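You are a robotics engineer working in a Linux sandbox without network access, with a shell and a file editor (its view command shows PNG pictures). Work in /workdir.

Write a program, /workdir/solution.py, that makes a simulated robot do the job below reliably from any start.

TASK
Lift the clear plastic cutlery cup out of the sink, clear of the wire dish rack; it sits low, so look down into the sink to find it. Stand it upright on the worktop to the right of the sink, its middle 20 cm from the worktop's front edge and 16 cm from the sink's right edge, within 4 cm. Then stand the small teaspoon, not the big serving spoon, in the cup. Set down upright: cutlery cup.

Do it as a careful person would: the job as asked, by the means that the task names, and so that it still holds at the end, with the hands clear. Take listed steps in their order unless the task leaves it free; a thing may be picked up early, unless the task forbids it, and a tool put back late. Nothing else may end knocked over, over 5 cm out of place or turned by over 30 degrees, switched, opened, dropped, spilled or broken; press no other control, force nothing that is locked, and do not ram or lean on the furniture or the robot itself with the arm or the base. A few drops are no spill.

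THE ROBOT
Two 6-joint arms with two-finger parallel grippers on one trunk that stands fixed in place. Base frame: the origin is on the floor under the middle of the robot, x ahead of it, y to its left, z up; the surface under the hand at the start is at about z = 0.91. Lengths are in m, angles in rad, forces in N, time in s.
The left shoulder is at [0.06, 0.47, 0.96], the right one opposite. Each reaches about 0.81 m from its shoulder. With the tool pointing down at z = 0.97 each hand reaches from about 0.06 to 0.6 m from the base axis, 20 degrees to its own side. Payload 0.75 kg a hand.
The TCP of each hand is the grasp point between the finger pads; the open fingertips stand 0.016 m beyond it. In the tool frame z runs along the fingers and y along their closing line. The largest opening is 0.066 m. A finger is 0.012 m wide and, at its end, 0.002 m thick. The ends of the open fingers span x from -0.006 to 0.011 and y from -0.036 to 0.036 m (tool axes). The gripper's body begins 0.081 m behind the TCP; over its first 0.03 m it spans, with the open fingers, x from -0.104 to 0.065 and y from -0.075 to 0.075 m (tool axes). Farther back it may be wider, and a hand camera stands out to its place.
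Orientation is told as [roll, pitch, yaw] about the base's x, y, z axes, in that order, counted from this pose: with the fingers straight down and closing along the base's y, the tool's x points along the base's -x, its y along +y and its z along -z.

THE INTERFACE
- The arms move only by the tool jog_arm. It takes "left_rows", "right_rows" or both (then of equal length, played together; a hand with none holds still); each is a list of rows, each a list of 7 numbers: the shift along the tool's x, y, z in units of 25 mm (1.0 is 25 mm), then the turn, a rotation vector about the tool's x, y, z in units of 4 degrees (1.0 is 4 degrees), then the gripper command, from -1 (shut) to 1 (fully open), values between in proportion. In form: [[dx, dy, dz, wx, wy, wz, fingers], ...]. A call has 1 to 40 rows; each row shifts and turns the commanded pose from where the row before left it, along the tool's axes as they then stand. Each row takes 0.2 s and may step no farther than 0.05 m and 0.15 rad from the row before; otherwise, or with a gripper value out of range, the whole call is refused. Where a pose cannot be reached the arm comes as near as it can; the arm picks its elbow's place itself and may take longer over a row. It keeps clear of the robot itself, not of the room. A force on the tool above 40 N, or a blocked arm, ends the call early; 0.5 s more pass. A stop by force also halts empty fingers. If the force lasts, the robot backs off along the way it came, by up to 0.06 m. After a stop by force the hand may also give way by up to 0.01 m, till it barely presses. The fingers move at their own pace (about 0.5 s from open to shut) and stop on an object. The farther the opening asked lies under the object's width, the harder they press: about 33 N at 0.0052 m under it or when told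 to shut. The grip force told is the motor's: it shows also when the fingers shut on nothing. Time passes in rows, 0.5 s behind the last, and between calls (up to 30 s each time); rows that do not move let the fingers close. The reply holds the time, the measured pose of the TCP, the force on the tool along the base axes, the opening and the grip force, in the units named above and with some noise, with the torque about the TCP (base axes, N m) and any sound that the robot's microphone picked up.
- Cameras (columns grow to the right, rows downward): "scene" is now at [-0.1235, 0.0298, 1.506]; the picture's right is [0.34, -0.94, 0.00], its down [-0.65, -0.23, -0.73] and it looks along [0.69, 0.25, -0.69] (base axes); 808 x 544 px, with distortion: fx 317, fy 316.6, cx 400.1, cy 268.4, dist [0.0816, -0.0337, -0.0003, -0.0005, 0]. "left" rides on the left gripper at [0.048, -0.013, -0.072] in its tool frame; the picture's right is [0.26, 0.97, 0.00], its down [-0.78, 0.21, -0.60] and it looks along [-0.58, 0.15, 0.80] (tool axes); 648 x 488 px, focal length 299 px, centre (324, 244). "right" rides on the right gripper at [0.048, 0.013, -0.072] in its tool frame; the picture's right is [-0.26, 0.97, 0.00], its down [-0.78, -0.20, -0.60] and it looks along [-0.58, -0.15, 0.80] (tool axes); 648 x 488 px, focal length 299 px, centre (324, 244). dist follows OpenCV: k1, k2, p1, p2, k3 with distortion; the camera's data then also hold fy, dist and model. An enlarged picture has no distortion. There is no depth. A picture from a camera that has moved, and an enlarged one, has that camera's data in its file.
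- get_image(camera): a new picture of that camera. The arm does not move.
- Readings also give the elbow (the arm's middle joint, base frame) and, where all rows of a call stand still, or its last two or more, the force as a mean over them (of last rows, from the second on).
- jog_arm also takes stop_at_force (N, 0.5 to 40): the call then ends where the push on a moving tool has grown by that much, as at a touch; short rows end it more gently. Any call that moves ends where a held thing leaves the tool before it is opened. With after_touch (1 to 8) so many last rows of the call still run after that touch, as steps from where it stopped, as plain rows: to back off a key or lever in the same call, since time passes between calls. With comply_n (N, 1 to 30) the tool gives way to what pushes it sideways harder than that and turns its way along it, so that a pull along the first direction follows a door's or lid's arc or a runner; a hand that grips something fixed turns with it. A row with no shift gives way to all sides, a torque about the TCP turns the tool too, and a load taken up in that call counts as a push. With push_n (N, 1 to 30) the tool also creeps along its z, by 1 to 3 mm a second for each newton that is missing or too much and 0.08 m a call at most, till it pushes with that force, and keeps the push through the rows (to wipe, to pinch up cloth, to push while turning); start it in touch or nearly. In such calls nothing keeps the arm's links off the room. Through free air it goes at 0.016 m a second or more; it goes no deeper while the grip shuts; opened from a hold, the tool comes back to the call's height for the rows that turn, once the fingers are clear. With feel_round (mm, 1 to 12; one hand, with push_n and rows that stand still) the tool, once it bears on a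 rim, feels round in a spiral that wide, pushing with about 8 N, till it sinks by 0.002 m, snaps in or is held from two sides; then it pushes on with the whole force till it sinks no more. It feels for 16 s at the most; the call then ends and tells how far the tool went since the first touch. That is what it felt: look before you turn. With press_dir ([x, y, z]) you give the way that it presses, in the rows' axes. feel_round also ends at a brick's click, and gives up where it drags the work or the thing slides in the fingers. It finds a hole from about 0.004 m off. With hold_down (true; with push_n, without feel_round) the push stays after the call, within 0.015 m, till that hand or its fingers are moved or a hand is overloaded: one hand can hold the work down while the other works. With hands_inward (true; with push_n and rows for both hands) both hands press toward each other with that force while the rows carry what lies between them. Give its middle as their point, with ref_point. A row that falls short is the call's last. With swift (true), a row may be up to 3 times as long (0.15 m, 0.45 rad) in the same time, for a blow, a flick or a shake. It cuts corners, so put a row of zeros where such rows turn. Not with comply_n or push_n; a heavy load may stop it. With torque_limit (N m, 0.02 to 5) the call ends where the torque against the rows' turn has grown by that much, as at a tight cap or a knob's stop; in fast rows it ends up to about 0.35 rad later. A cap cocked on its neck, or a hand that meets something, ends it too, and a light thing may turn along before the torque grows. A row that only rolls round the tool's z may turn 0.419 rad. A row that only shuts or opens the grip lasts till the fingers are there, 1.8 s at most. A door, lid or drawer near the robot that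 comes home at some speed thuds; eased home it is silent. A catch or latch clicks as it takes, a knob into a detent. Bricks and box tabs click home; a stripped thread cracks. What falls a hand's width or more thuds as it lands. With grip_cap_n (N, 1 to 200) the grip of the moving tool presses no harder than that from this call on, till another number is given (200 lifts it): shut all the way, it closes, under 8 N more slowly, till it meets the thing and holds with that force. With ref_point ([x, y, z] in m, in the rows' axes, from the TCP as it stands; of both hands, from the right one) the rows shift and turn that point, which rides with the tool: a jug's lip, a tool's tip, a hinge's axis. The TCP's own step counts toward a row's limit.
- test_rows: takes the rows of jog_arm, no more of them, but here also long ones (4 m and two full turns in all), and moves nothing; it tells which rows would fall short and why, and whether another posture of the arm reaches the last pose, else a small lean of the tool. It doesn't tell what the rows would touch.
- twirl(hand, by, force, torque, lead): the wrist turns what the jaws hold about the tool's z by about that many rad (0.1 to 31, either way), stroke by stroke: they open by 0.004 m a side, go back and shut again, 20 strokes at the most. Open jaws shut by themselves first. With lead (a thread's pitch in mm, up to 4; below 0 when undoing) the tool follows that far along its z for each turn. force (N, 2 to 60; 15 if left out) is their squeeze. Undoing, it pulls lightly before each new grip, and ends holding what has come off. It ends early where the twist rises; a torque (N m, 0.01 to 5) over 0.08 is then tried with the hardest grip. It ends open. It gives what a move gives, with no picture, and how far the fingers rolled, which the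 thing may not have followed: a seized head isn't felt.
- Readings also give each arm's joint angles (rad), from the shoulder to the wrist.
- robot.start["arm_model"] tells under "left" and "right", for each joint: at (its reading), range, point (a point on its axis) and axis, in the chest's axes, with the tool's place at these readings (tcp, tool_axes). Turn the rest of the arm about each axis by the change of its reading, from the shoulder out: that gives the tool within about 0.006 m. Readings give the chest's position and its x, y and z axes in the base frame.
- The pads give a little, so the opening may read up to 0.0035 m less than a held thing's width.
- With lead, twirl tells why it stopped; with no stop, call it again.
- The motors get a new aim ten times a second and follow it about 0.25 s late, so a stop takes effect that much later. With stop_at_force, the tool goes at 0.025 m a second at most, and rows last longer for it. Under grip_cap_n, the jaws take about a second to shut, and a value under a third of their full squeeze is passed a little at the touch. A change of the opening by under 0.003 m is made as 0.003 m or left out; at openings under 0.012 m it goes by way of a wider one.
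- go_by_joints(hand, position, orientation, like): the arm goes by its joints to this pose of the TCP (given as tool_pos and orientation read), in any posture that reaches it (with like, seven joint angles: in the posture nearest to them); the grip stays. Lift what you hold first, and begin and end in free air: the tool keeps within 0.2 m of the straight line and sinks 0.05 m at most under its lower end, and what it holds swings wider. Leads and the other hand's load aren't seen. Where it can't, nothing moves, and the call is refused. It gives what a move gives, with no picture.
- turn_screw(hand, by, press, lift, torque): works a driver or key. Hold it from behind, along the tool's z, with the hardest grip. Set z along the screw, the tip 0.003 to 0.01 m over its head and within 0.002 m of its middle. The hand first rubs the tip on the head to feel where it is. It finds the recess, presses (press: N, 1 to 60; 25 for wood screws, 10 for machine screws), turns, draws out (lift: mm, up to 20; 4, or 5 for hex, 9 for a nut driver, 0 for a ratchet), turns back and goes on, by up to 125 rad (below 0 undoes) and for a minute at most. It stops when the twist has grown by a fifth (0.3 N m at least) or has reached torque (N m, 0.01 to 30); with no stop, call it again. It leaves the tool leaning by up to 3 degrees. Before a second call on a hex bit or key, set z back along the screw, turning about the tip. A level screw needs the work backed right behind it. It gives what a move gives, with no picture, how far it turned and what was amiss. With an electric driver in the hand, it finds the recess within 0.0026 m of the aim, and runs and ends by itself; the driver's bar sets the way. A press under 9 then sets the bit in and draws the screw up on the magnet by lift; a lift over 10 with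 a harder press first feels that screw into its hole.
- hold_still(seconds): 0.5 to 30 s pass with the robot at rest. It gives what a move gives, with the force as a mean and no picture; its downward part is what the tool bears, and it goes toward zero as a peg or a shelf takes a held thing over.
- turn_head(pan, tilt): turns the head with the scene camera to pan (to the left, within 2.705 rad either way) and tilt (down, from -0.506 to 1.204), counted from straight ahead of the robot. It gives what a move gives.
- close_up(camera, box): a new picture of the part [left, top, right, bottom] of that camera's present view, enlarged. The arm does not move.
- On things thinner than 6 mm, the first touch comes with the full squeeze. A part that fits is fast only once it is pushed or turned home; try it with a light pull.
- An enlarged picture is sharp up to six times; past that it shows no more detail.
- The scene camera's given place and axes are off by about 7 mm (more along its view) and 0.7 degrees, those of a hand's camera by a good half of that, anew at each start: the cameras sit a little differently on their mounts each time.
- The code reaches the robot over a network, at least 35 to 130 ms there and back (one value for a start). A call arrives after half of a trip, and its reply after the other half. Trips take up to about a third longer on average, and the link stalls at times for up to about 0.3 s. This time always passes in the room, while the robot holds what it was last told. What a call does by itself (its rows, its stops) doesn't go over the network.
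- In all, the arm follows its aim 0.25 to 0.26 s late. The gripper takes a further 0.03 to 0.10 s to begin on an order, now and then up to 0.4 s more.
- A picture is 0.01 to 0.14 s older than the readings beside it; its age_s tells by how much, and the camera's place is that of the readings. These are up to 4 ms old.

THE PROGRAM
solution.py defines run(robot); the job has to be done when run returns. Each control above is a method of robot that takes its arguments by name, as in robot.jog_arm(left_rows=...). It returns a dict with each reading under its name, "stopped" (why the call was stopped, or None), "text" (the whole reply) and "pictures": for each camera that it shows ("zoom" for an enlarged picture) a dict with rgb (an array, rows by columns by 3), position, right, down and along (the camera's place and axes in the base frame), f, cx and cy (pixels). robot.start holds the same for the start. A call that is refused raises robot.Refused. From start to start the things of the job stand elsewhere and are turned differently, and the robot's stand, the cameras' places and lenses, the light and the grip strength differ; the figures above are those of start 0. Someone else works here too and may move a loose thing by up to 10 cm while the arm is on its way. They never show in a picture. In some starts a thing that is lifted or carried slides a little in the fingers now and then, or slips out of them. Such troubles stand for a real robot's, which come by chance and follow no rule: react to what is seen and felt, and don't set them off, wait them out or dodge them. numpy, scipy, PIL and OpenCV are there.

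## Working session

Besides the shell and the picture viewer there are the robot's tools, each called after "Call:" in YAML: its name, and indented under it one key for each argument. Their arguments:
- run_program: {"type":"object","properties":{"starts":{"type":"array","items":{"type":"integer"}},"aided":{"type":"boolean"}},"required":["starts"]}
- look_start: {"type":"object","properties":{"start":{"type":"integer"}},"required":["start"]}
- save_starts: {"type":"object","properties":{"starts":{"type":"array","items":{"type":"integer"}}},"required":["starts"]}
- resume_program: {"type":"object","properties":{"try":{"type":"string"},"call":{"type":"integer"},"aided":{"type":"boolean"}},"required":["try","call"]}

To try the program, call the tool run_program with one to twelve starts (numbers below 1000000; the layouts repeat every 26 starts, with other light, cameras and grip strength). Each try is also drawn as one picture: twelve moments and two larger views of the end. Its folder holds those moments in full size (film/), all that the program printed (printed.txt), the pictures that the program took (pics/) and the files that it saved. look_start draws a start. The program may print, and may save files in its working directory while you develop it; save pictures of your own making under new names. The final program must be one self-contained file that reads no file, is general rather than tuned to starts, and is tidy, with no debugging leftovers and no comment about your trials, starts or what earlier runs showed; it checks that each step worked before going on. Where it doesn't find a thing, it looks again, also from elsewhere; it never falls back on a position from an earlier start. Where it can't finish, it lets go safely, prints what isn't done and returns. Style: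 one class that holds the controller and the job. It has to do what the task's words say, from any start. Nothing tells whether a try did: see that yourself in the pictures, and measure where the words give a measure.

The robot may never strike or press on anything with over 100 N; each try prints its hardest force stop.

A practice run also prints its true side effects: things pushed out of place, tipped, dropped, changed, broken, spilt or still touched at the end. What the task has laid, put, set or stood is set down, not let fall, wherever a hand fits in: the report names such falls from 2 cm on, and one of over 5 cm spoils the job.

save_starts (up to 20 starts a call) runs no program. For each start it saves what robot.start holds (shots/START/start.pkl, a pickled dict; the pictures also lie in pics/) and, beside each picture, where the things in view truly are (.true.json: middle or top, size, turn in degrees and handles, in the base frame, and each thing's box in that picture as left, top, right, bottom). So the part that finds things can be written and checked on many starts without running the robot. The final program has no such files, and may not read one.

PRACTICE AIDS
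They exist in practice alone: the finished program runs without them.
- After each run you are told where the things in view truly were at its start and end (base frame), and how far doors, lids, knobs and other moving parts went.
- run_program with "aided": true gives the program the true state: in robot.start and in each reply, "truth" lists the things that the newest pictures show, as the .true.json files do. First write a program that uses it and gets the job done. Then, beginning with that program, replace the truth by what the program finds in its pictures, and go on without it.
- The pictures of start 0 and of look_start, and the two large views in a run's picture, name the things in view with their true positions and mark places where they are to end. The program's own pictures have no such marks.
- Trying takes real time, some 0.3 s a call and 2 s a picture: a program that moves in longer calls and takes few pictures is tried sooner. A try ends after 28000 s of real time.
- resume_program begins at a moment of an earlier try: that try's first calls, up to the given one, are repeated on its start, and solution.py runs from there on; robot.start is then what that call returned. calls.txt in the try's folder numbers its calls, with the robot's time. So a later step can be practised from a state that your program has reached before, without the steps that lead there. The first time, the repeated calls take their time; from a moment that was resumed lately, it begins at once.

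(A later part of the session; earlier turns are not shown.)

```bash
cd /workdir && cat src/10_geometry.py src/20_camera.py
```

```text
"""Take the cutlery cup out of the sink, stand it on the worktop and stand the teaspoon in it.

Poses are 4 x 4 matrices in the base frame; most helpers also take whole arrays of them.
"""
import itertools
from contextlib import suppress
from types import SimpleNamespace as Record

import cv2
import numpy as np
from scipy import ndimage
from scipy.optimize import least_squares
from scipy.spatial.transform import Rotation

HANDS = ("left", "right")
X, Y, Z = np.eye(3)

# The job: worktop height, and the cup's place from the front edge and from the sink.
TOP = 0.91
FROM_EDGE, FROM_SINK = 0.20, 0.16
BACK_ROW = 0.50  # the hands keep out of the back of the worktop, this far from its edge
WORK_AREA = (-0.14, -0.72), (0.42, 0.10)  # from the sink's front right corner: away, and to the left

# The arms.
TOOL_DOWN = np.diag([-1.0, 1.0, -1.0])
JOINTS = [0, 1, 3, 4, 5, 6]
SAG = np.radians([0.0, 1.2, 0.35, 0.0, 0.0, 0.0])
FRICTION = np.radians([0.17, 0.95, 0.38, 0.15, 0.28, 0.18])
EASY_RANGE = np.array([[-2.0, 2.0], [-1.3, 1.2], [0.65, 2.7], [-2.6, 2.6], [0.2, 2.16], [-3.0, 3.0]])
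OPEN, SHUT = 0.066, 0.0
FINGERTIP = np.array([0.0037, 0.0, 0.016])
TIP_CORNERS = np.array([[x, y, 0.016] for y in (-0.033, 0.033) for x in (0.0085, -0.001)])
FINGERS = np.array([[0.003 + i * x, j * y, z] for x, y, z in ((0.005, 0.021, 0.016), (0.011, 0.034, -0.02),
                    (0.017, 0.048, -0.05)) for i in (-1, 1) for j in (-1, 0, 1)])
BODY = np.array([[x, y, z] for x in (-0.106, -0.05, 0.01, 0.067) for y in (-0.077, -0.026, 0.026, 0.077)
                 for z in (-0.08, -0.125)] + [[0.06, y, -0.062] for y in (-0.03, 0.03)])

# The cup, from the middle of its foot: the hook is on its -y side.
CUP_HEIGHT, CUP_FLOOR, CUP_TAPER = 0.108, 0.006, np.radians(8)

# The teaspoon, from the worktop under its middle: the bowl is toward +x.
SPOON_HALF = 0.07
SPOON_TIP = np.array([SPOON_HALF, 0, 0.009])


# ---------------------------------------------------------------- geometry

def require(condition, trouble):
    if not condition:
        raise RuntimeError(trouble)


def norm(v):
    return np.linalg.norm(v, axis=-1)


def unit(v):
    return v / np.maximum(norm(v), 1e-12)[..., None]


def apply(R, v):
    return np.einsum("...ij,...j->...i", R, v)


def transposed(R):
    return np.swapaxes(R, -1, -2)


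def turn(axis, angle):
    """Rotation matrices about a unit axis, for any array of angles."""
    K = np.cross(np.eye(3), axis)
    angle = np.asarray(angle, float)[..., None, None]
    return np.eye(3) + np.sin(angle) * K + (1 - np.cos(angle)) * (K @ K)


def from_rotvec(v):
    return Rotation.from_rotvec(v).as_matrix()


def to_rotvec(R):
    return Rotation.from_matrix(R).as_rotvec()


def heading(v):
    return np.arctan2(v[..., 1], v[..., 0])


def frame(R, p):
    T = np.zeros(np.broadcast_shapes(np.shape(R)[:-2], np.shape(p)[:-1]) + (4, 4))
    T[..., :3, :3], T[..., :3, 3], T[..., 3, 3] = R, p, 1
    return T


def origin(T):
    return T[..., :3, 3]


def axes(T):
    return T[..., :3, :3]


def inverted(T):
    return frame(transposed(axes(T)), -apply(transposed(axes(T)), origin(T)))


def placed(T, points):
    """Points given in the frame T, as the base sees them."""
    return points @ transposed(axes(T)) + (origin(T)[..., None, :] if T.ndim > 2 else origin(T))


def shifted(T, shift):
    return frame(axes(T), origin(T) + shift)


def levelled(T, height):
    """The upright pose with the same place and heading, at the given height."""
    return frame(turn(Z, heading(axes(T)[:, 0])), [*origin(T)[:2], height])


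def backed(T, distance):
    """A tool pose drawn back along its fingers."""
    return shifted(T, -distance * axes(T)[..., 2])


def nudged(T, change):
    """A pose shifted and turned a little in its own axes."""
    return T @ frame(from_rotvec(change[..., 3:]), change[..., :3])


def difference(start, end):
    """Shift and rotation vector from one pose to another, in the first one's axes."""
    step = inverted(start) @ end
    return np.concatenate([origin(step), to_rotvec(axes(step))], -1)


def between(start, end, shares):
    """Poses at the given shares of the straight way from one pose to another."""
    return nudged(start, np.asarray(shares)[:, None] * difference(start, end))


def eased(count):
    """Shares of a way for rows that start and end gently."""
    speed = np.minimum(np.minimum(np.arange(count), np.arange(count)[::-1]) + 1, 3)
    return np.cumsum(speed) / speed.sum()


# -------------------------------------------------------------- kinematics

def read_arm(model, chest):
    """Shoulder, link lengths and joint senses of one arm."""
    points, at = np.array(model["point"]) + chest, model["at"]
    upper = points[3] - points[1]
    lean = np.arctan2(np.cross(Z, upper) @ model["axis"][1], upper[2])
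    return Record(shoulder=points[1], sense=np.sign(model["axis"][0][2]), upper=norm(upper),
                  crank=lean - at[1], fore=norm(points[5] - points[3]),
                  hand=norm(np.array(model["tcp"]) + chest - points[5]))


def elbow_of(arm, q):
    return arm.shoulder + arm.upper * (turn(Z, arm.sense * q[..., 0]) @ turn(Y, q[..., 1] + arm.crank))[..., 2]


def forward(arm, q):
    """Tool pose at the joint angles q."""
    fore = turn(Z, arm.sense * q[..., 0]) @ turn(Y, q[..., 1] + q[..., 2])
    R = fore @ turn(Z, arm.sense * q[..., 3]) @ turn(Y, q[..., 4]) @ turn(Z, arm.sense * q[..., 5])
    return frame(R, elbow_of(arm, q) + arm.fore * fore[..., 2] + arm.hand * R[..., 2])


def inverse(arm, T):
    """Joint angles for a tool pose, with the elbow up; NaN out of reach."""
    w = origin(backed(T, arm.hand)) - arm.shoulder
    d = norm(w)
    with np.errstate(invalid="ignore"):
        lift = np.arccos((arm.upper ** 2 + d ** 2 - arm.fore ** 2) / (2 * arm.upper * d))
        drop = np.arccos((arm.fore ** 2 + d ** 2 - arm.upper ** 2) / (2 * arm.fore * d))
    slope = np.arccos(w[..., 2] / d)
    shoulder = slope - lift - arm.crank
    W = transposed(turn(Z, heading(w)) @ turn(Y, slope + drop)) @ axes(T)
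    roll = heading(W[..., 2])
    V = turn(Z, -roll) @ W
    return np.stack([arm.sense * heading(w), shoulder, slope + drop - shoulder, arm.sense * roll,
                     np.arctan2(V[..., 0, 2], V[..., 2, 2]),
                     arm.sense * np.arctan2(V[..., 1, 0], V[..., 1, 1])], -1)


def slack(q):
    """Least angle that the joints have left before a limit, full stretch or a straight wrist."""
    return np.nan_to_num(np.minimum(q - EASY_RANGE[:, 0], EASY_RANGE[:, 1] - q).min(-1), nan=-1.0)


def gap(beside, above):
    """Signed distance to an upright prism, from the distances beside it and above it."""
    return np.where((beside > 0) & (above > 0), np.hypot(beside, above), np.maximum(beside, above))


def log(*words):
    print(*words, file=open("log.txt", "a"))


# ----------------------------------------------------------------- cameras

def make_view(picture, camera, q):
    """A picture with its camera's pose as told; calibration corrects `pose` later."""
    R = from_rotvec(to_rotvec(np.array([picture["right"], picture["down"], picture["along"]]).T))
    told = frame(R, np.array(picture["position"], float))
    return Record(camera=camera, q=q, rgb=np.asarray(picture["rgb"]), dist=picture.get("dist"),
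                  f=np.array([picture["f"], picture.get("fy") or picture["f"]]),
                  centre=np.array([picture["cx"], picture["cy"]]) - 0.5, told=told, pose=told)


def altered(view, **fields):
    return Record(**{**vars(view), **fields})


def project(view, points):
    """Pixels of base-frame points."""
    local = (points - origin(view.pose)) @ axes(view.pose)
    n = local[..., :2] / np.maximum(local[..., 2:], 1e-4)
    if view.dist is not None:
        r2 = np.minimum((n ** 2).sum(-1, keepdims=True), 2.6)
        n = n * (1 + r2 * (view.dist[0] + r2 * (view.dist[1] + r2 * view.dist[4])))
    return n * view.f + view.centre


def in_picture(view, pixels, border=1):
    return ((pixels >= border) & (pixels <= np.array(view.rgb.shape[1::-1]) - 1 - border)).all(-1)


def sample(image, pixels):
    """Bilinear image values at an array of pixels."""
    flat = np.clip(pixels, -1e4, 1e4).reshape(-1, 2).astype(np.float32)
    padded = np.pad(flat, ((0, -len(flat) % 1024), (0, 0))).reshape(-1, 1024, 2)
    values = cv2.remap(image, padded, None, cv2.INTER_LINEAR, borderMode=cv2.BORDER_REPLICATE)
    return values.reshape(-1, *image.shape[2:])[:len(flat)].reshape(pixels.shape[:-1] + image.shape[2:])


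def plane_grid(T, low, high, step):
    """Points of a rectangle that spans low..high along the first two axes of the frame T."""
    a, b = np.meshgrid(np.arange(low[0], high[0], step), np.arange(low[1], high[1], step), indexing="ij")
    return placed(T, np.stack([a, b, 0 * a], -1))


def rectify(view, grid):
    """The picture as seen on a grid of points, and which of them it covers."""
    pixels = project(view, grid)
    return sample(view.rgb, pixels).astype(np.float32), in_picture(view, pixels)


def on_plane(eye, rays, height):
    return eye + rays * ((height - eye[..., 2:]) / rays[..., 2:])


def blur(image, sigma):
    return cv2.GaussianBlur(image, (0, 0), sigma)


def masked_blur(image, mask, sigma):
    weight = mask.astype(np.float32).reshape(mask.shape + (1,) * (image.ndim - 2))
    return blur(image * weight, sigma) / (blur(weight, sigma).reshape(weight.shape) + 1e-6)


# ------------------------------------------------------------- the worktop

def find_sink_corner(view):
    """Frame at the sink's front right corner: bright worktop outside, dark basin inside."""
    step, length, band = 0.005, 56, 8
    kernel = np.zeros((length + band, length + band), np.float32)
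    kernel[:band, band:] = kernel[band:, :band] = 1
    kernel[band:2 * band, band:] = kernel[band:, band:2 * band] = -1
    best, corner = 0.6, None
    for yaw in np.radians(np.arange(-15, 16, 2.5)):
        grid = plane_grid(frame(turn(Z, yaw), TOP * Z), (0.15, -0.6), (1.0, 1.0), step)
        colour, seen = rectify(view, grid)
        score = cv2.matchTemplate(colour.mean(-1), kernel, cv2.TM_CCOEFF_NORMED, mask=np.abs(kernel))
        contrast = cv2.matchTemplate(colour.mean(-1), kernel, cv2.TM_CCORR) / (kernel > 0).sum()
        score = np.where((contrast > 25) & seen[band:1 - length, band:1 - length], np.nan_to_num(score), 0)
        i, j = np.unravel_index(score.argmax(), score.shape)
        if score[i, j] > best:
            best, corner = score[i, j], frame(turn(Z, yaw), grid[i + band, j + band])
    return corner


def find_border(view, start, along, bright, span, reach):
    """A point on a straight border whose bright side lies toward `bright`, and its direction."""
    plane = frame(np.array([along, bright, Z]).T, start)
    grid = plane_grid(plane, (span[0], reach[0]), (span[1], reach[1]), 0.001)
    colour, seen = rectify(view, grid)
    grey = cv2.GaussianBlur(colour.mean(-1), (0, 0), sigmaX=1.0, sigmaY=3.0)
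    inside = ndimage.minimum_filter1d(grey, 24, axis=1)
    rise = np.zeros_like(grey)
    rise[:, 2:-15] = np.minimum(grey[:, 4:-13], inside[:, 17:]) - grey[:, :-17]
    rise *= ndimage.minimum_filter1d(seen, 30, axis=1)
    rows = np.arange(0, len(grid), 4)
    rows = rows[rise[rows].max(1) > 20]
    if len(rows) < 12:
        return None
    points = grid[rows, rise[rows].argmax(1)]
    pairs = np.random.default_rng(0).integers(len(points), size=(300, 2))
    ways = unit(points[pairs[:, 0]] - points[pairs[:, 1]])
    close = norm(np.cross(points - points[pairs[:, :1]], ways[:, None])) < 0.002
    close &= (np.abs(ways @ along) > 0.997)[:, None]
    chosen = points[close[close.sum(1).argmax()]]
    if len(chosen) < 12:
        return None
    way = np.linalg.svd(chosen - chosen.mean(0))[2][0]
    return Record(point=chosen.mean(0), way=way * np.sign(way @ along), support=len(chosen))


def find_things(view, grid):
    """Cells of a 2 mm grid that differ from the worktop by more than its specks and shadows do."""
    colour, seen = rectify(view, grid)
    colour = cv2.medianBlur(colour.astype(np.uint8), 7).astype(np.float32) + 8
    plain = np.median(colour[seen], 0)
    shade = colour / plain
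    tint = norm(shade / shade.mean(-1, keepdims=True) - 1)
    return ndimage.binary_opening(seen & ((tint > 0.17) | (shade.mean(-1) < 0.4)), np.ones((9, 9)))


# -------------------------------------------------------- self-calibration

def speckles(view, grid, allowed):
    """Features of the worktop's pattern: their camera rays and descriptors."""
    colour, seen = rectify(view, grid)
    grey, eye = colour.mean(-1), origin(view.pose)
    fineness = norm(grid - eye) ** 1.5 / np.sqrt(eye[2] - TOP) / view.f[0]
    usable = seen & allowed & (fineness < 0.002)
    if usable.sum() < 3000:
        return None
    usable &= ndimage.minimum_filter(blur(grey, 2.0) > 0.55 * np.percentile(grey[usable], 80), 11)
    detail = masked_blur(grey, usable, 0.7) - masked_blur(grey, usable, 6.0)
    detail /= np.sqrt(masked_blur(detail ** 2, usable, 25.0)) + 0.7
    image = np.clip(128 + 32 * detail * usable, 0, 255).astype(np.uint8)
    sift = cv2.SIFT_create(2500)
    places = {(round(k.pt[0], 1), round(k.pt[1], 1)) for k in sift.detect(image, usable.astype(np.uint8))
              if k.size < 9}
    if len(places) < 20:
        return None
    keys, words = sift.compute(image, [cv2.KeyPoint(u, v, 5.0, 0) for u, v in sorted(places)])
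    cells = np.array([k.pt for k in keys])
    points = grid[0, 0] + cells[:, 1:] * (grid[1, 0] - grid[0, 0]) + cells[:, :1] * (grid[0, 1] - grid[0, 0])
    return Record(places=points[:, :2].astype(np.float32), rays=unit((points - eye) @ axes(view.pose)),
                  words=unit(words - words.mean(0)))


def match_speckles(a, b):
    """Rays of two views that meet the same specks of the worktop."""
    if a is None or b is None:
        return None
    alike = a.words @ b.words.T
    for axis in (0, 1):
        alike[np.abs(a.places[:, axis, None] - b.places[:, axis]) > 0.07] = -1
    j = alike.argmax(1)
    i = np.flatnonzero((alike.argmax(0)[j] == np.arange(len(j))) & (alike.max(1) > 0.62))
    if len(i) < 25:
        return None
    _, agree = cv2.findHomography(a.places[i], b.places[j[i]], cv2.RANSAC, 0.001, maxIters=4000)
    if agree is None or agree.sum() < 25:
        return None
    i = i[agree[:, 0] > 0]
    i = i[np.linspace(0, len(i) - 1, min(len(i), 30)).astype(int)]
    return a.rays[i], b.rays[j[i]]


def fingertip_corners(view):
    """Pixels of the four corners of the open fingertips, in the order of TIP_CORNERS."""
    grey = cv2.cvtColor(view.rgb, cv2.COLOR_RGB2GRAY)
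    mirrored = view.camera == "left"
    grey = grey[:, ::-1] if mirrored else grey
    corners = []
    for (u0, u1, v0, v1), ways in (((150, 290, 160, 270), (-77, -10)), ((380, 520, 115, 225), (-132, 165))):
        patch = cv2.resize(grey[v0:v1, u0:u1], None, fx=3, fy=3, interpolation=cv2.INTER_CUBIC)
        dark = cv2.threshold(patch, 0, 1, cv2.THRESH_BINARY_INV | cv2.THRESH_OTSU)[1]
        labels, _ = ndimage.label(dark)
        v, u = np.nonzero(labels == np.bincount(labels[dark > 0], minlength=1).argmax())
        for way in np.radians(ways):
            out = u * np.cos(way) + v * np.sin(way)
            tip = out > out.max() - 1
            corners.append([(u[tip].mean() - 1) / 3 + u0, (v[tip].mean() - 1) / 3 + v0])
    corners = np.array(corners)
    if mirrored:
        corners = corners[[2, 3, 0, 1]] * [-1, 1] + [grey.shape[1] - 1, 0]
    return corners


def mount_shift(view, tool):
    """How far a hand camera sits off its told place, from the open fingertips; None if unclear."""
    seen, tips = fingertip_corners(view), placed(tool, TIP_CORNERS)
    best = least_squares(lambda shift: (project(view, tips - axes(view.pose) @ shift) - seen).ravel(), np.zeros(3))
    return best.x if np.abs(best.fun).max() < 2.0 and norm(best.x) < 0.016 else None


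def corrected(view, arms, errors):
    """A camera's true pose, given its arm's six joint offsets and its six mounting errors."""
    error, pose = errors[view.camera], view.told
    if view.camera in arms:
        arm = arms[view.camera]
        pose = forward(arm, view.q + error[:6]) @ inverted(forward(arm, view.q)) @ pose
    return nudged(pose, error[6:])


def solve_errors(views, matches, arms):
    """The errors of arms and cameras under which all views agree on the worktop's specks."""
    cameras = (*HANDS, "scene")
    mean = np.zeros((3, 12))
    spread = np.array([[*np.radians([2, 0.6, 0.6, 4, 1, 4]), *[0.004] * 3, *np.radians([0.4] * 3)]] * 2
                      + [[*[0] * 6, 0.007, 0.007, 0.01, *np.radians([0.7] * 3)]])
    play = np.array([*[0.0007] * 3, *np.radians([0.1] * 3)])
    for k, hand in enumerate(HANDS):
        shifts = [mount_shift(v, forward(arms[hand], v.q)) for v in views if v.camera == hand]
        shifts = [shift for shift in shifts if shift is not None]
        if shifts:
            mean[k, 6:9], spread[k, 6:9] = np.median(shifts, 0), 0.0007
    which = np.concatenate([np.tile(pair, (len(rays[0]), 1)) for pair, rays in matches.items()])
    rays = np.concatenate([np.stack(rays, 1) for rays in matches.values()])

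    def errors_of(x):
        return dict(zip(cameras, mean + spread * x[:36].reshape(3, 12)))

    def residuals(x):
        errors = errors_of(x)
        poses = nudged(np.array([corrected(v, arms, errors) for v in views]), play * x[36:].reshape(-1, 6))[which]
        spots = on_plane(origin(poses), apply(axes(poses), rays), TOP)
        apart = (spots[:, 0, :2] - spots[:, 1, :2]) / (0.002 * norm(norm(spots - origin(poses))))[:, None]
        return np.r_[x, (apart / (1 + apart ** 2 / 4) ** 0.25).ravel()]

    return errors_of(least_squares(residuals, np.zeros(36 + 6 * len(views)), max_nfev=10).x)
```

```bash
cd /workdir && cat src/30_shapes.py src/40_grasps.py
```

```text
# ------------------------------------------------- finding things by edges

def rounded(corners, radii):
    """Outline of a counter-clockwise polygon with rounded corners."""
    corners, points = np.array(corners), []
    for before, corner, after, radius in zip(np.roll(corners, 1, 0), corners, np.roll(corners, -1, 0), radii):
        a, b = unit(corner - before), unit(after - corner)
        bend = np.arccos(a @ b)
        middle = corner + radius / np.cos(bend / 2) * unit(b - a)
        angles = heading(a) - np.pi / 2 + np.linspace(0, bend, 9)
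        points += list(middle + radius * np.stack([np.cos(angles), np.sin(angles)], -1))
    return np.array(points + points[:1])


def outline(*lines):
    """Points, directions and weights from (polyline, heights, spacing, weight as an edge, weight as dark)."""
    points, ways, weights = [], [], []
    for line, height, spacing, *weight in lines:
        line = np.column_stack([line, np.broadcast_to(height, len(line))])
        length = np.r_[0, np.cumsum(norm(np.diff(line, axis=0)))]
        marks = np.linspace(0, length[-1], round(length[-1] / spacing) + 1)
        ends = np.stack([np.interp(marks, length, values) for values in line.T], -1)
        points += list((ends[1:] + ends[:-1]) / 2)
        ways += list(unit(np.diff(ends, axis=0)))
        weights += [weight] * (len(ends) - 1)
    edges, shades = np.array(weights).T
    return Record(points=np.array(points), ways=np.array(ways), edges=edges, shades=shades)


def oval(middle, radii):
    angles = np.linspace(0, 2 * np.pi, 41)
    return middle + np.stack([np.cos(angles), np.sin(angles)], -1) * radii


def cup_shape():
    """Both edges of the rim, the hook, and the holes in the floor."""
    lines = []
    for inset in (0.0, 0.0029):
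        far, near, side, cut = 0.047 - inset, 0.0545 - inset, 0.0487 - inset, 0.0737 - 1.41 * inset
        rim = rounded([(far, -side), (far, side), (-near, side), (-near, near - cut), (side - cut, -side)],
                      np.array([0.013, 0.013, 0.013, 0.028, 0.028]) - inset)
        lines.append((rim, CUP_HEIGHT, 0.004, 1.0, 0))
    hook = [(0.0165, -0.05), (0.0165, -0.067), (-0.0165, -0.067), (-0.0165, -0.05)]
    lines.append((hook, CUP_HEIGHT, 0.0033, 1.5, 0))
    for row, column in itertools.product(range(6), range(7)):
        if row + column > 1:
            lines.append((oval([0.0099 * (row - 2.5), 0.00795 * (column - 3)], 0.0022), CUP_FLOOR, 0.0035, 0.4, 0))
    shape = outline(*lines)
    shape.name, shape.level, shape.middle = "cutlery cup", CUP_HEIGHT, CUP_HEIGHT / 2 * Z
    shape.lowest = np.array([[x, y, 0] for x in (-0.035, 0.035) for y in (-0.035, 0.035)])
    shape.ajar, shape.sure, shape.rocks = 0.036, 0.38, 1
    return shape


def spoon_shape():
    """Handle and bowl, darker than the worktop; a handle longer than a teaspoon's counts against it."""
    x = np.array([-0.069, -0.0675, -0.064, -0.055, -0.04, -0.015, 0.005, 0.016, 0.022])
    y = np.array([0.0, 0.0029, 0.0042, 0.0043, 0.0038, 0.0028, 0.0021, 0.0019, 0.0022])
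    z = np.array([0.004, 0.0035, 0.003, 0.003, 0.0045, 0.0085, 0.012, 0.013, 0.0115])
    lines = [(oval([0.046, 0], np.array([0.0235, 0.0143]) + out), 0.0095, spacing, edge, dark)
             for out, spacing, edge, dark in ((0, 0.002, 1, 0), (-0.004, 0.004, 0, 2), (0.007, 0.0063, 0, -2))]
    lines += [(np.stack([x, 0 * y], -1), z, 0.003, 0, 3), ([(-0.1, 0), (-0.076, 0)], 0.004, 0.003, 0, -2)]
    for side in (-1, 1):
        lines.append((np.stack([x, side * y], -1), z, 0.002, 1, 0))
        lines.append((np.stack([x, side * (y + 0.007)], -1), z, 0.006, 0, -2.5))
    shape = outline(*lines)
    shape.name, shape.level, shape.middle = "teaspoon", 0.008, 0.007 * Z
    shape.lowest = np.linspace(-SPOON_HALF, SPOON_HALF + 0.01, 6)[:, None] * X
    shape.ajar, shape.sure, shape.rocks = 0.024, 0.65, 8
    return shape


def edge_field(colour):
    """Edge strength 0..1 as a vector at twice the edge's angle, and the darkness 0..1 of narrow things."""
    level = blur(np.log(colour.astype(np.float32) + 40), 0.9)
    across, down = (cv2.Sobel(level, -1, *order, scale=1 / 8) for order in ((1, 0), (0, 1)))
    field = np.stack([(down ** 2 - across ** 2).mean(-1), -2 * (across * down).mean(-1)], -1)
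    strength = np.sqrt(norm(field))[..., None]
    dark = cv2.morphologyEx(level.mean(-1), cv2.MORPH_BLACKHAT, np.ones((61, 61), np.uint8))
    return np.dstack([field / (strength * (strength + 0.015) + 1e-9), np.minimum(dark / 0.5, 1)])


def doubled(ways):
    ways = unit(ways)
    return np.stack([ways[..., 0] ** 2 - ways[..., 1] ** 2, 2 * ways[..., 0] * ways[..., 1]], -1)


def unhidden(view, pixels):
    return in_picture(view, pixels) & (sample(view.hidden, pixels) == 0)


def search(view, shape, base, low, high, keep, turns=range(0, 360, 4)):
    """The likeliest upright poses of a shape with its foot on a rectangle of the frame `base`, and their scores."""
    step, reach = 0.0015, 70
    plane = shifted(base, shape.level * Z)
    grid = plane_grid(plane, np.array(low) - reach * step, np.array(high) + reach * step, step / 2)
    pixels = project(view, grid)
    field = edge_field(sample(view.rgb, pixels)) * cv2.erode(unhidden(view, pixels).astype(np.uint8), None)[..., None]
    field = blur(field, 2.0)[::2, ::2].copy()
    near = np.abs(shape.points[:, 2] - shape.level) < 0.02
    middle = frame(axes(base), grid.mean((0, 1)) - shape.level * Z)
    eye, headings, scores = origin(view.pose), turn(Z, np.radians(turns)), []
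    for R in headings:
        points = on_plane(eye, placed(middle, shape.points[near] @ R.T) - eye, plane[2, 3])
        cells = np.rint(placed(inverted(middle), points)[:, :2] / step).astype(int) + reach
        template = np.zeros((2 * reach + 1, 2 * reach + 1, 3), np.float32)
        values = np.column_stack([doubled((shape.ways @ R.T)[:, 1::-1]) * shape.edges[:, None], shape.shades])[near]
        np.add.at(template, tuple(np.clip(cells, 0, 2 * reach).T), values / shape.edges.sum())
        scores.append(cv2.matchTemplate(field, template, cv2.TM_CCORR))
    scores = np.array(scores)
    peaks = np.argwhere(scores == ndimage.maximum_filter(scores, (5, 17, 17), mode="wrap"))
    k, i, j = peaks[np.argsort(-scores[tuple(peaks.T)])[:keep]].T
    return base @ frame(headings[k], np.stack([low[0] + i * step, low[1] + j * step, 0 * k], -1)), scores[k, i, j]


def edge_maps(view, point):
    """A view's edge field at 0.5 mm a pixel around a point: sharp, soft and very soft."""
    scale = min(norm(point - origin(view.pose)) / view.f[0] / 0.0005, 1.5)
    image = cv2.resize(view.rgb, None, fx=scale, fy=scale,
                       interpolation=cv2.INTER_AREA if scale < 1 else cv2.INTER_CUBIC)
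    clear = cv2.erode(cv2.resize(1 - view.hidden, image.shape[1::-1]), None, borderValue=0)[..., None]
    field = np.concatenate([edge_field(image) * clear, clear], -1).astype(np.float32)
    return Record(view=view, scale=scale, levels=[field, blur(field, 2.0), blur(field, 5.0)])


def edge_support(maps, shape, poses, level):
    """For each pose, the weight of its edges that the views bear out, and of those they can see."""
    points, ahead = placed(poses, shape.points), placed(poses, shape.points + 0.001 * shape.ways)
    support = visible = 0
    for m in maps:
        pixels = project(m.view, points)
        values = sample(m.levels[level], (pixels + 0.5) * m.scale - 0.5)
        along = (values[..., :2] * doubled(project(m.view, ahead) - pixels)).sum(-1)
        support = support + along @ shape.edges + values[..., 2] @ shape.shades
        visible = visible + values[..., 3] @ shape.edges
    return support / shape.edges.sum(), visible / shape.edges.sum()


def fit(views, shape, guesses, spread, hinge=None):
    """The pose near one of the guesses whose edges the views bear out best.

    `spread` is how far it may be off along and about the axes of `hinge`, a frame on the shape.
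    """
    maps = [edge_maps(view, placed(guesses[0], shape.level * Z)) for view in views]
    hinge = frame(np.eye(3), shape.middle) if hinge is None else hinge
    random, results = np.random.default_rng(0), []
    for guess in guesses:
        mean, scatter = np.zeros(6), np.eye(6)
        for level in (2, 2, 2, 1, 1, 1, 1, 0, 0, 0, 0):
            tries = random.multivariate_normal(mean, scatter, 300)
            poses = nudged(guess @ hinge, tries * spread) @ inverted(hinge)
            support, visible = edge_support(maps, shape, poses, level)
            merit = support - 0.1 * visible - 0.003 * (tries ** 2).sum(1)
            best = tries[np.argsort(-merit)[:24]]
            scatter = 0.3 * scatter + 0.7 * (best - mean).T @ (best - mean) / len(best)
            mean = best.mean(0)
        pose = nudged(guess @ hinge, mean * spread) @ inverted(hinge)
        support, visible = (value[0] for value in edge_support(maps, shape, pose[None], 0))
        results.append(Record(pose=pose, support=support, visible=visible, quality=support / (visible + 0.03)))
    return max(results, key=lambda result: result.support - 0.1 * result.visible)


def clutter(view, spoon):
    """The share of the ground around a lying spoon that has sharp outlines, unlike specks and soft shadows."""
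    grid = plane_grid(spoon, (-0.11, -0.045), (0.11, 0.046), 0.002)
    ring = (from_spoon(grid, spoon) > 0.022) & unhidden(view, project(view, grid))
    level = np.log(cv2.medianBlur(rectify(view, grid)[0].astype(np.uint8), 7) + np.float32(20)).mean(-1)
    return (np.abs(level - masked_blur(level, ring, 4.0))[ring] > 0.05).mean() if ring.any() else 1.0


def arm_outlines(arm, q, opening):
    """Groups of points whose hulls cover the two fingers, the gripper's body and the links."""
    tool = forward(arm, q)
    sections = (0.007, 0.004, 0.018), (0.014, 0.024, -0.025), (0.024, 0.046, -0.045)
    finger = np.array([[FINGERTIP[0] + i * x, opening / 2 + y, z]
                       for x, out, z in sections for i in (-1, 1) for y in (-0.001, out)])
    cube = np.array(list(itertools.product((-0.04, 0.04), repeat=3)))
    joints = [origin(backed(tool, 0.12)), origin(backed(tool, arm.hand)), elbow_of(arm, q), arm.shoulder]
    links = [np.concatenate([a + cube, b + cube]) for a, b in zip(joints, joints[1:])]
    return [placed(tool, finger), placed(tool, finger * [1, -1, 1]), placed(tool, BODY), *links]


def changes(view, earlier):
    """A view that is plain grey except where it differs from an earlier one of the same scene."""
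    ratio = (view.rgb + 20.0) / (earlier.rgb + 20.0)
    grey = 200 * ratio / np.median(ratio, (0, 1)) - 20
    return altered(view, rgb=np.clip(grey, 0, 255).astype(np.uint8))


def covered(view, groups):
    """Mask of the pixels that the hulls of the groups of points cover."""
    mask = np.zeros(view.rgb.shape[:2], np.uint8)
    for points in groups:
        pixels = np.clip(project(view, points), -3e4, 3e4).astype(np.int32)
        cv2.fillConvexPoly(mask, cv2.convexHull(pixels), 1)
    return mask


# ------------------------------------------------------- grasps and places

def cup_grasps():
    """Pinches of the three walls without the hook, leaning within the wall's plane."""
    grasps, costs, walls = [], [], []
    sides = (0, -0.003, 0.0465), (-90, 0.0, 0.045), (90, 0.014, 0.0525)
    for (wall, middle, out), lean, flip in itertools.product(sides, np.radians(np.arange(-48, 49, 8)), (0, np.pi)):
        face = frame(turn(Z, np.radians(wall)), 0) @ frame(turn(X, -CUP_TAPER), [middle, out, CUP_HEIGHT])
        R = turn(Y, -lean) @ turn(Z, flip) @ TOOL_DOWN
        grasps.append(face @ frame(R, [0.012 * np.sin(lean), 0, -0.02 * np.cos(lean)]))
        costs.append(0.3 * lean ** 2 + 8 * abs(middle))
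        walls.append(wall)
    return Record(poses=np.array(grasps), costs=np.array(costs), walls=np.array(walls))


def spoon_grasps():
    """Pinches across the handle with the fingertips on the worktop; only at the neck may they lean sideways."""
    grasps, costs, alongs = [], [], []
    for (along, height), lean, cant, flip in itertools.product(
            ((-0.04, 0.0045), (-0.02, 0.0078), (0.005, 0.012)), np.radians(np.arange(-45, 46, 15)),
            np.radians([0, -14, 14, -28, 28, -40, 40]), (0, np.pi)):
        if along > 0 or cant == 0:
            R = turn(X, cant) @ turn(Y, -lean) @ turn(Z, flip) @ TOOL_DOWN
            depth = (height - 0.005 * abs(np.sin(lean)) - 0.013 * abs(np.sin(cant))) / -R[2, 2]
            grasps.append(frame(R, [along, 0, height] + R @ (depth * Z - FINGERTIP)))
            costs.append(0.4 * lean ** 2 + 2.0 * abs(cant) + (0.005 - along) * (8 if flip else 5))
            alongs.append(along)
    return Record(poses=np.array(grasps), costs=np.array(costs), alongs=np.array(alongs))


def upright(points, count):
    """Every one of the points with every one of so many headings."""
    headings = turn(Z, np.arange(count) * 2 * np.pi / count)
    return frame(headings, np.reshape(points, (-1, 1, 3))).reshape(-1, 4, 4)


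def standing_in(cup):
    """Poses of the spoon with its bowl on the cup's floor and its back leaning across toward the far rim."""
    tips = frame(turn(Y, np.radians(90 - np.array([22, 15, 8]))), [0.01, 0, CUP_FLOOR + 0.002])
    return np.concatenate([cup @ upright(np.zeros(3), 24) @ tip @ frame(np.eye(3), -SPOON_TIP) for tip in tips])


def entering(spoons):
    """The same with the bowl over the rim and the handle swung back toward the hand."""
    R = turn(Y, np.radians(20))
    return shifted(spoons @ frame(R, SPOON_TIP - R @ SPOON_TIP), (CUP_HEIGHT + 0.035) * Z)


def leaning_in(cup, count):
    """Random poses of a spoon that leans from the cup's floor against its rim."""
    random = np.random.default_rng(0)
    tips = np.column_stack([random.uniform(-0.028, 0.028, (count, 2)), np.full(count, CUP_FLOOR)])
    out = turn(Z, random.uniform(0, 2 * np.pi, count))[..., 0]
    down = unit(tips - 0.044 * out / np.maximum(np.abs(out).max(1, keepdims=True), 0.8) - [-0.004, 0, CUP_HEIGHT])
    R = turn(Z, heading(down)) @ turn(Y, -np.arcsin(down[:, 2])) @ turn(X, random.uniform(0, 2 * np.pi, count))
    return cup @ frame(R, tips) @ frame(np.eye(3), -SPOON_TIP)


def from_cup(points, cup):
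    """Distance from the cup's walls and hook."""
    x, y, z = np.moveaxis(placed(inverted(cup), points), -1, 0)
    wall = np.maximum(np.abs(x + 0.004) - 0.05, np.abs(y) - 0.048) + CUP_TAPER * np.maximum(CUP_HEIGHT - z, 0)
    hook = np.max([np.abs(x) - 0.017, np.abs(y + 0.058) - 0.01, 0.08 - z], 0)
    return gap(np.minimum(np.abs(wall), hook), z - CUP_HEIGHT)


def from_spoon(points, spoon):
    """Distance from the middle line of a lying spoon."""
    if spoon is None:
        return np.ones(points.shape[:-1])
    x, y, _ = np.moveaxis(placed(inverted(spoon), points), -1, 0)
    return np.hypot(np.maximum(np.abs(x) - SPOON_HALF, 0), y)
```

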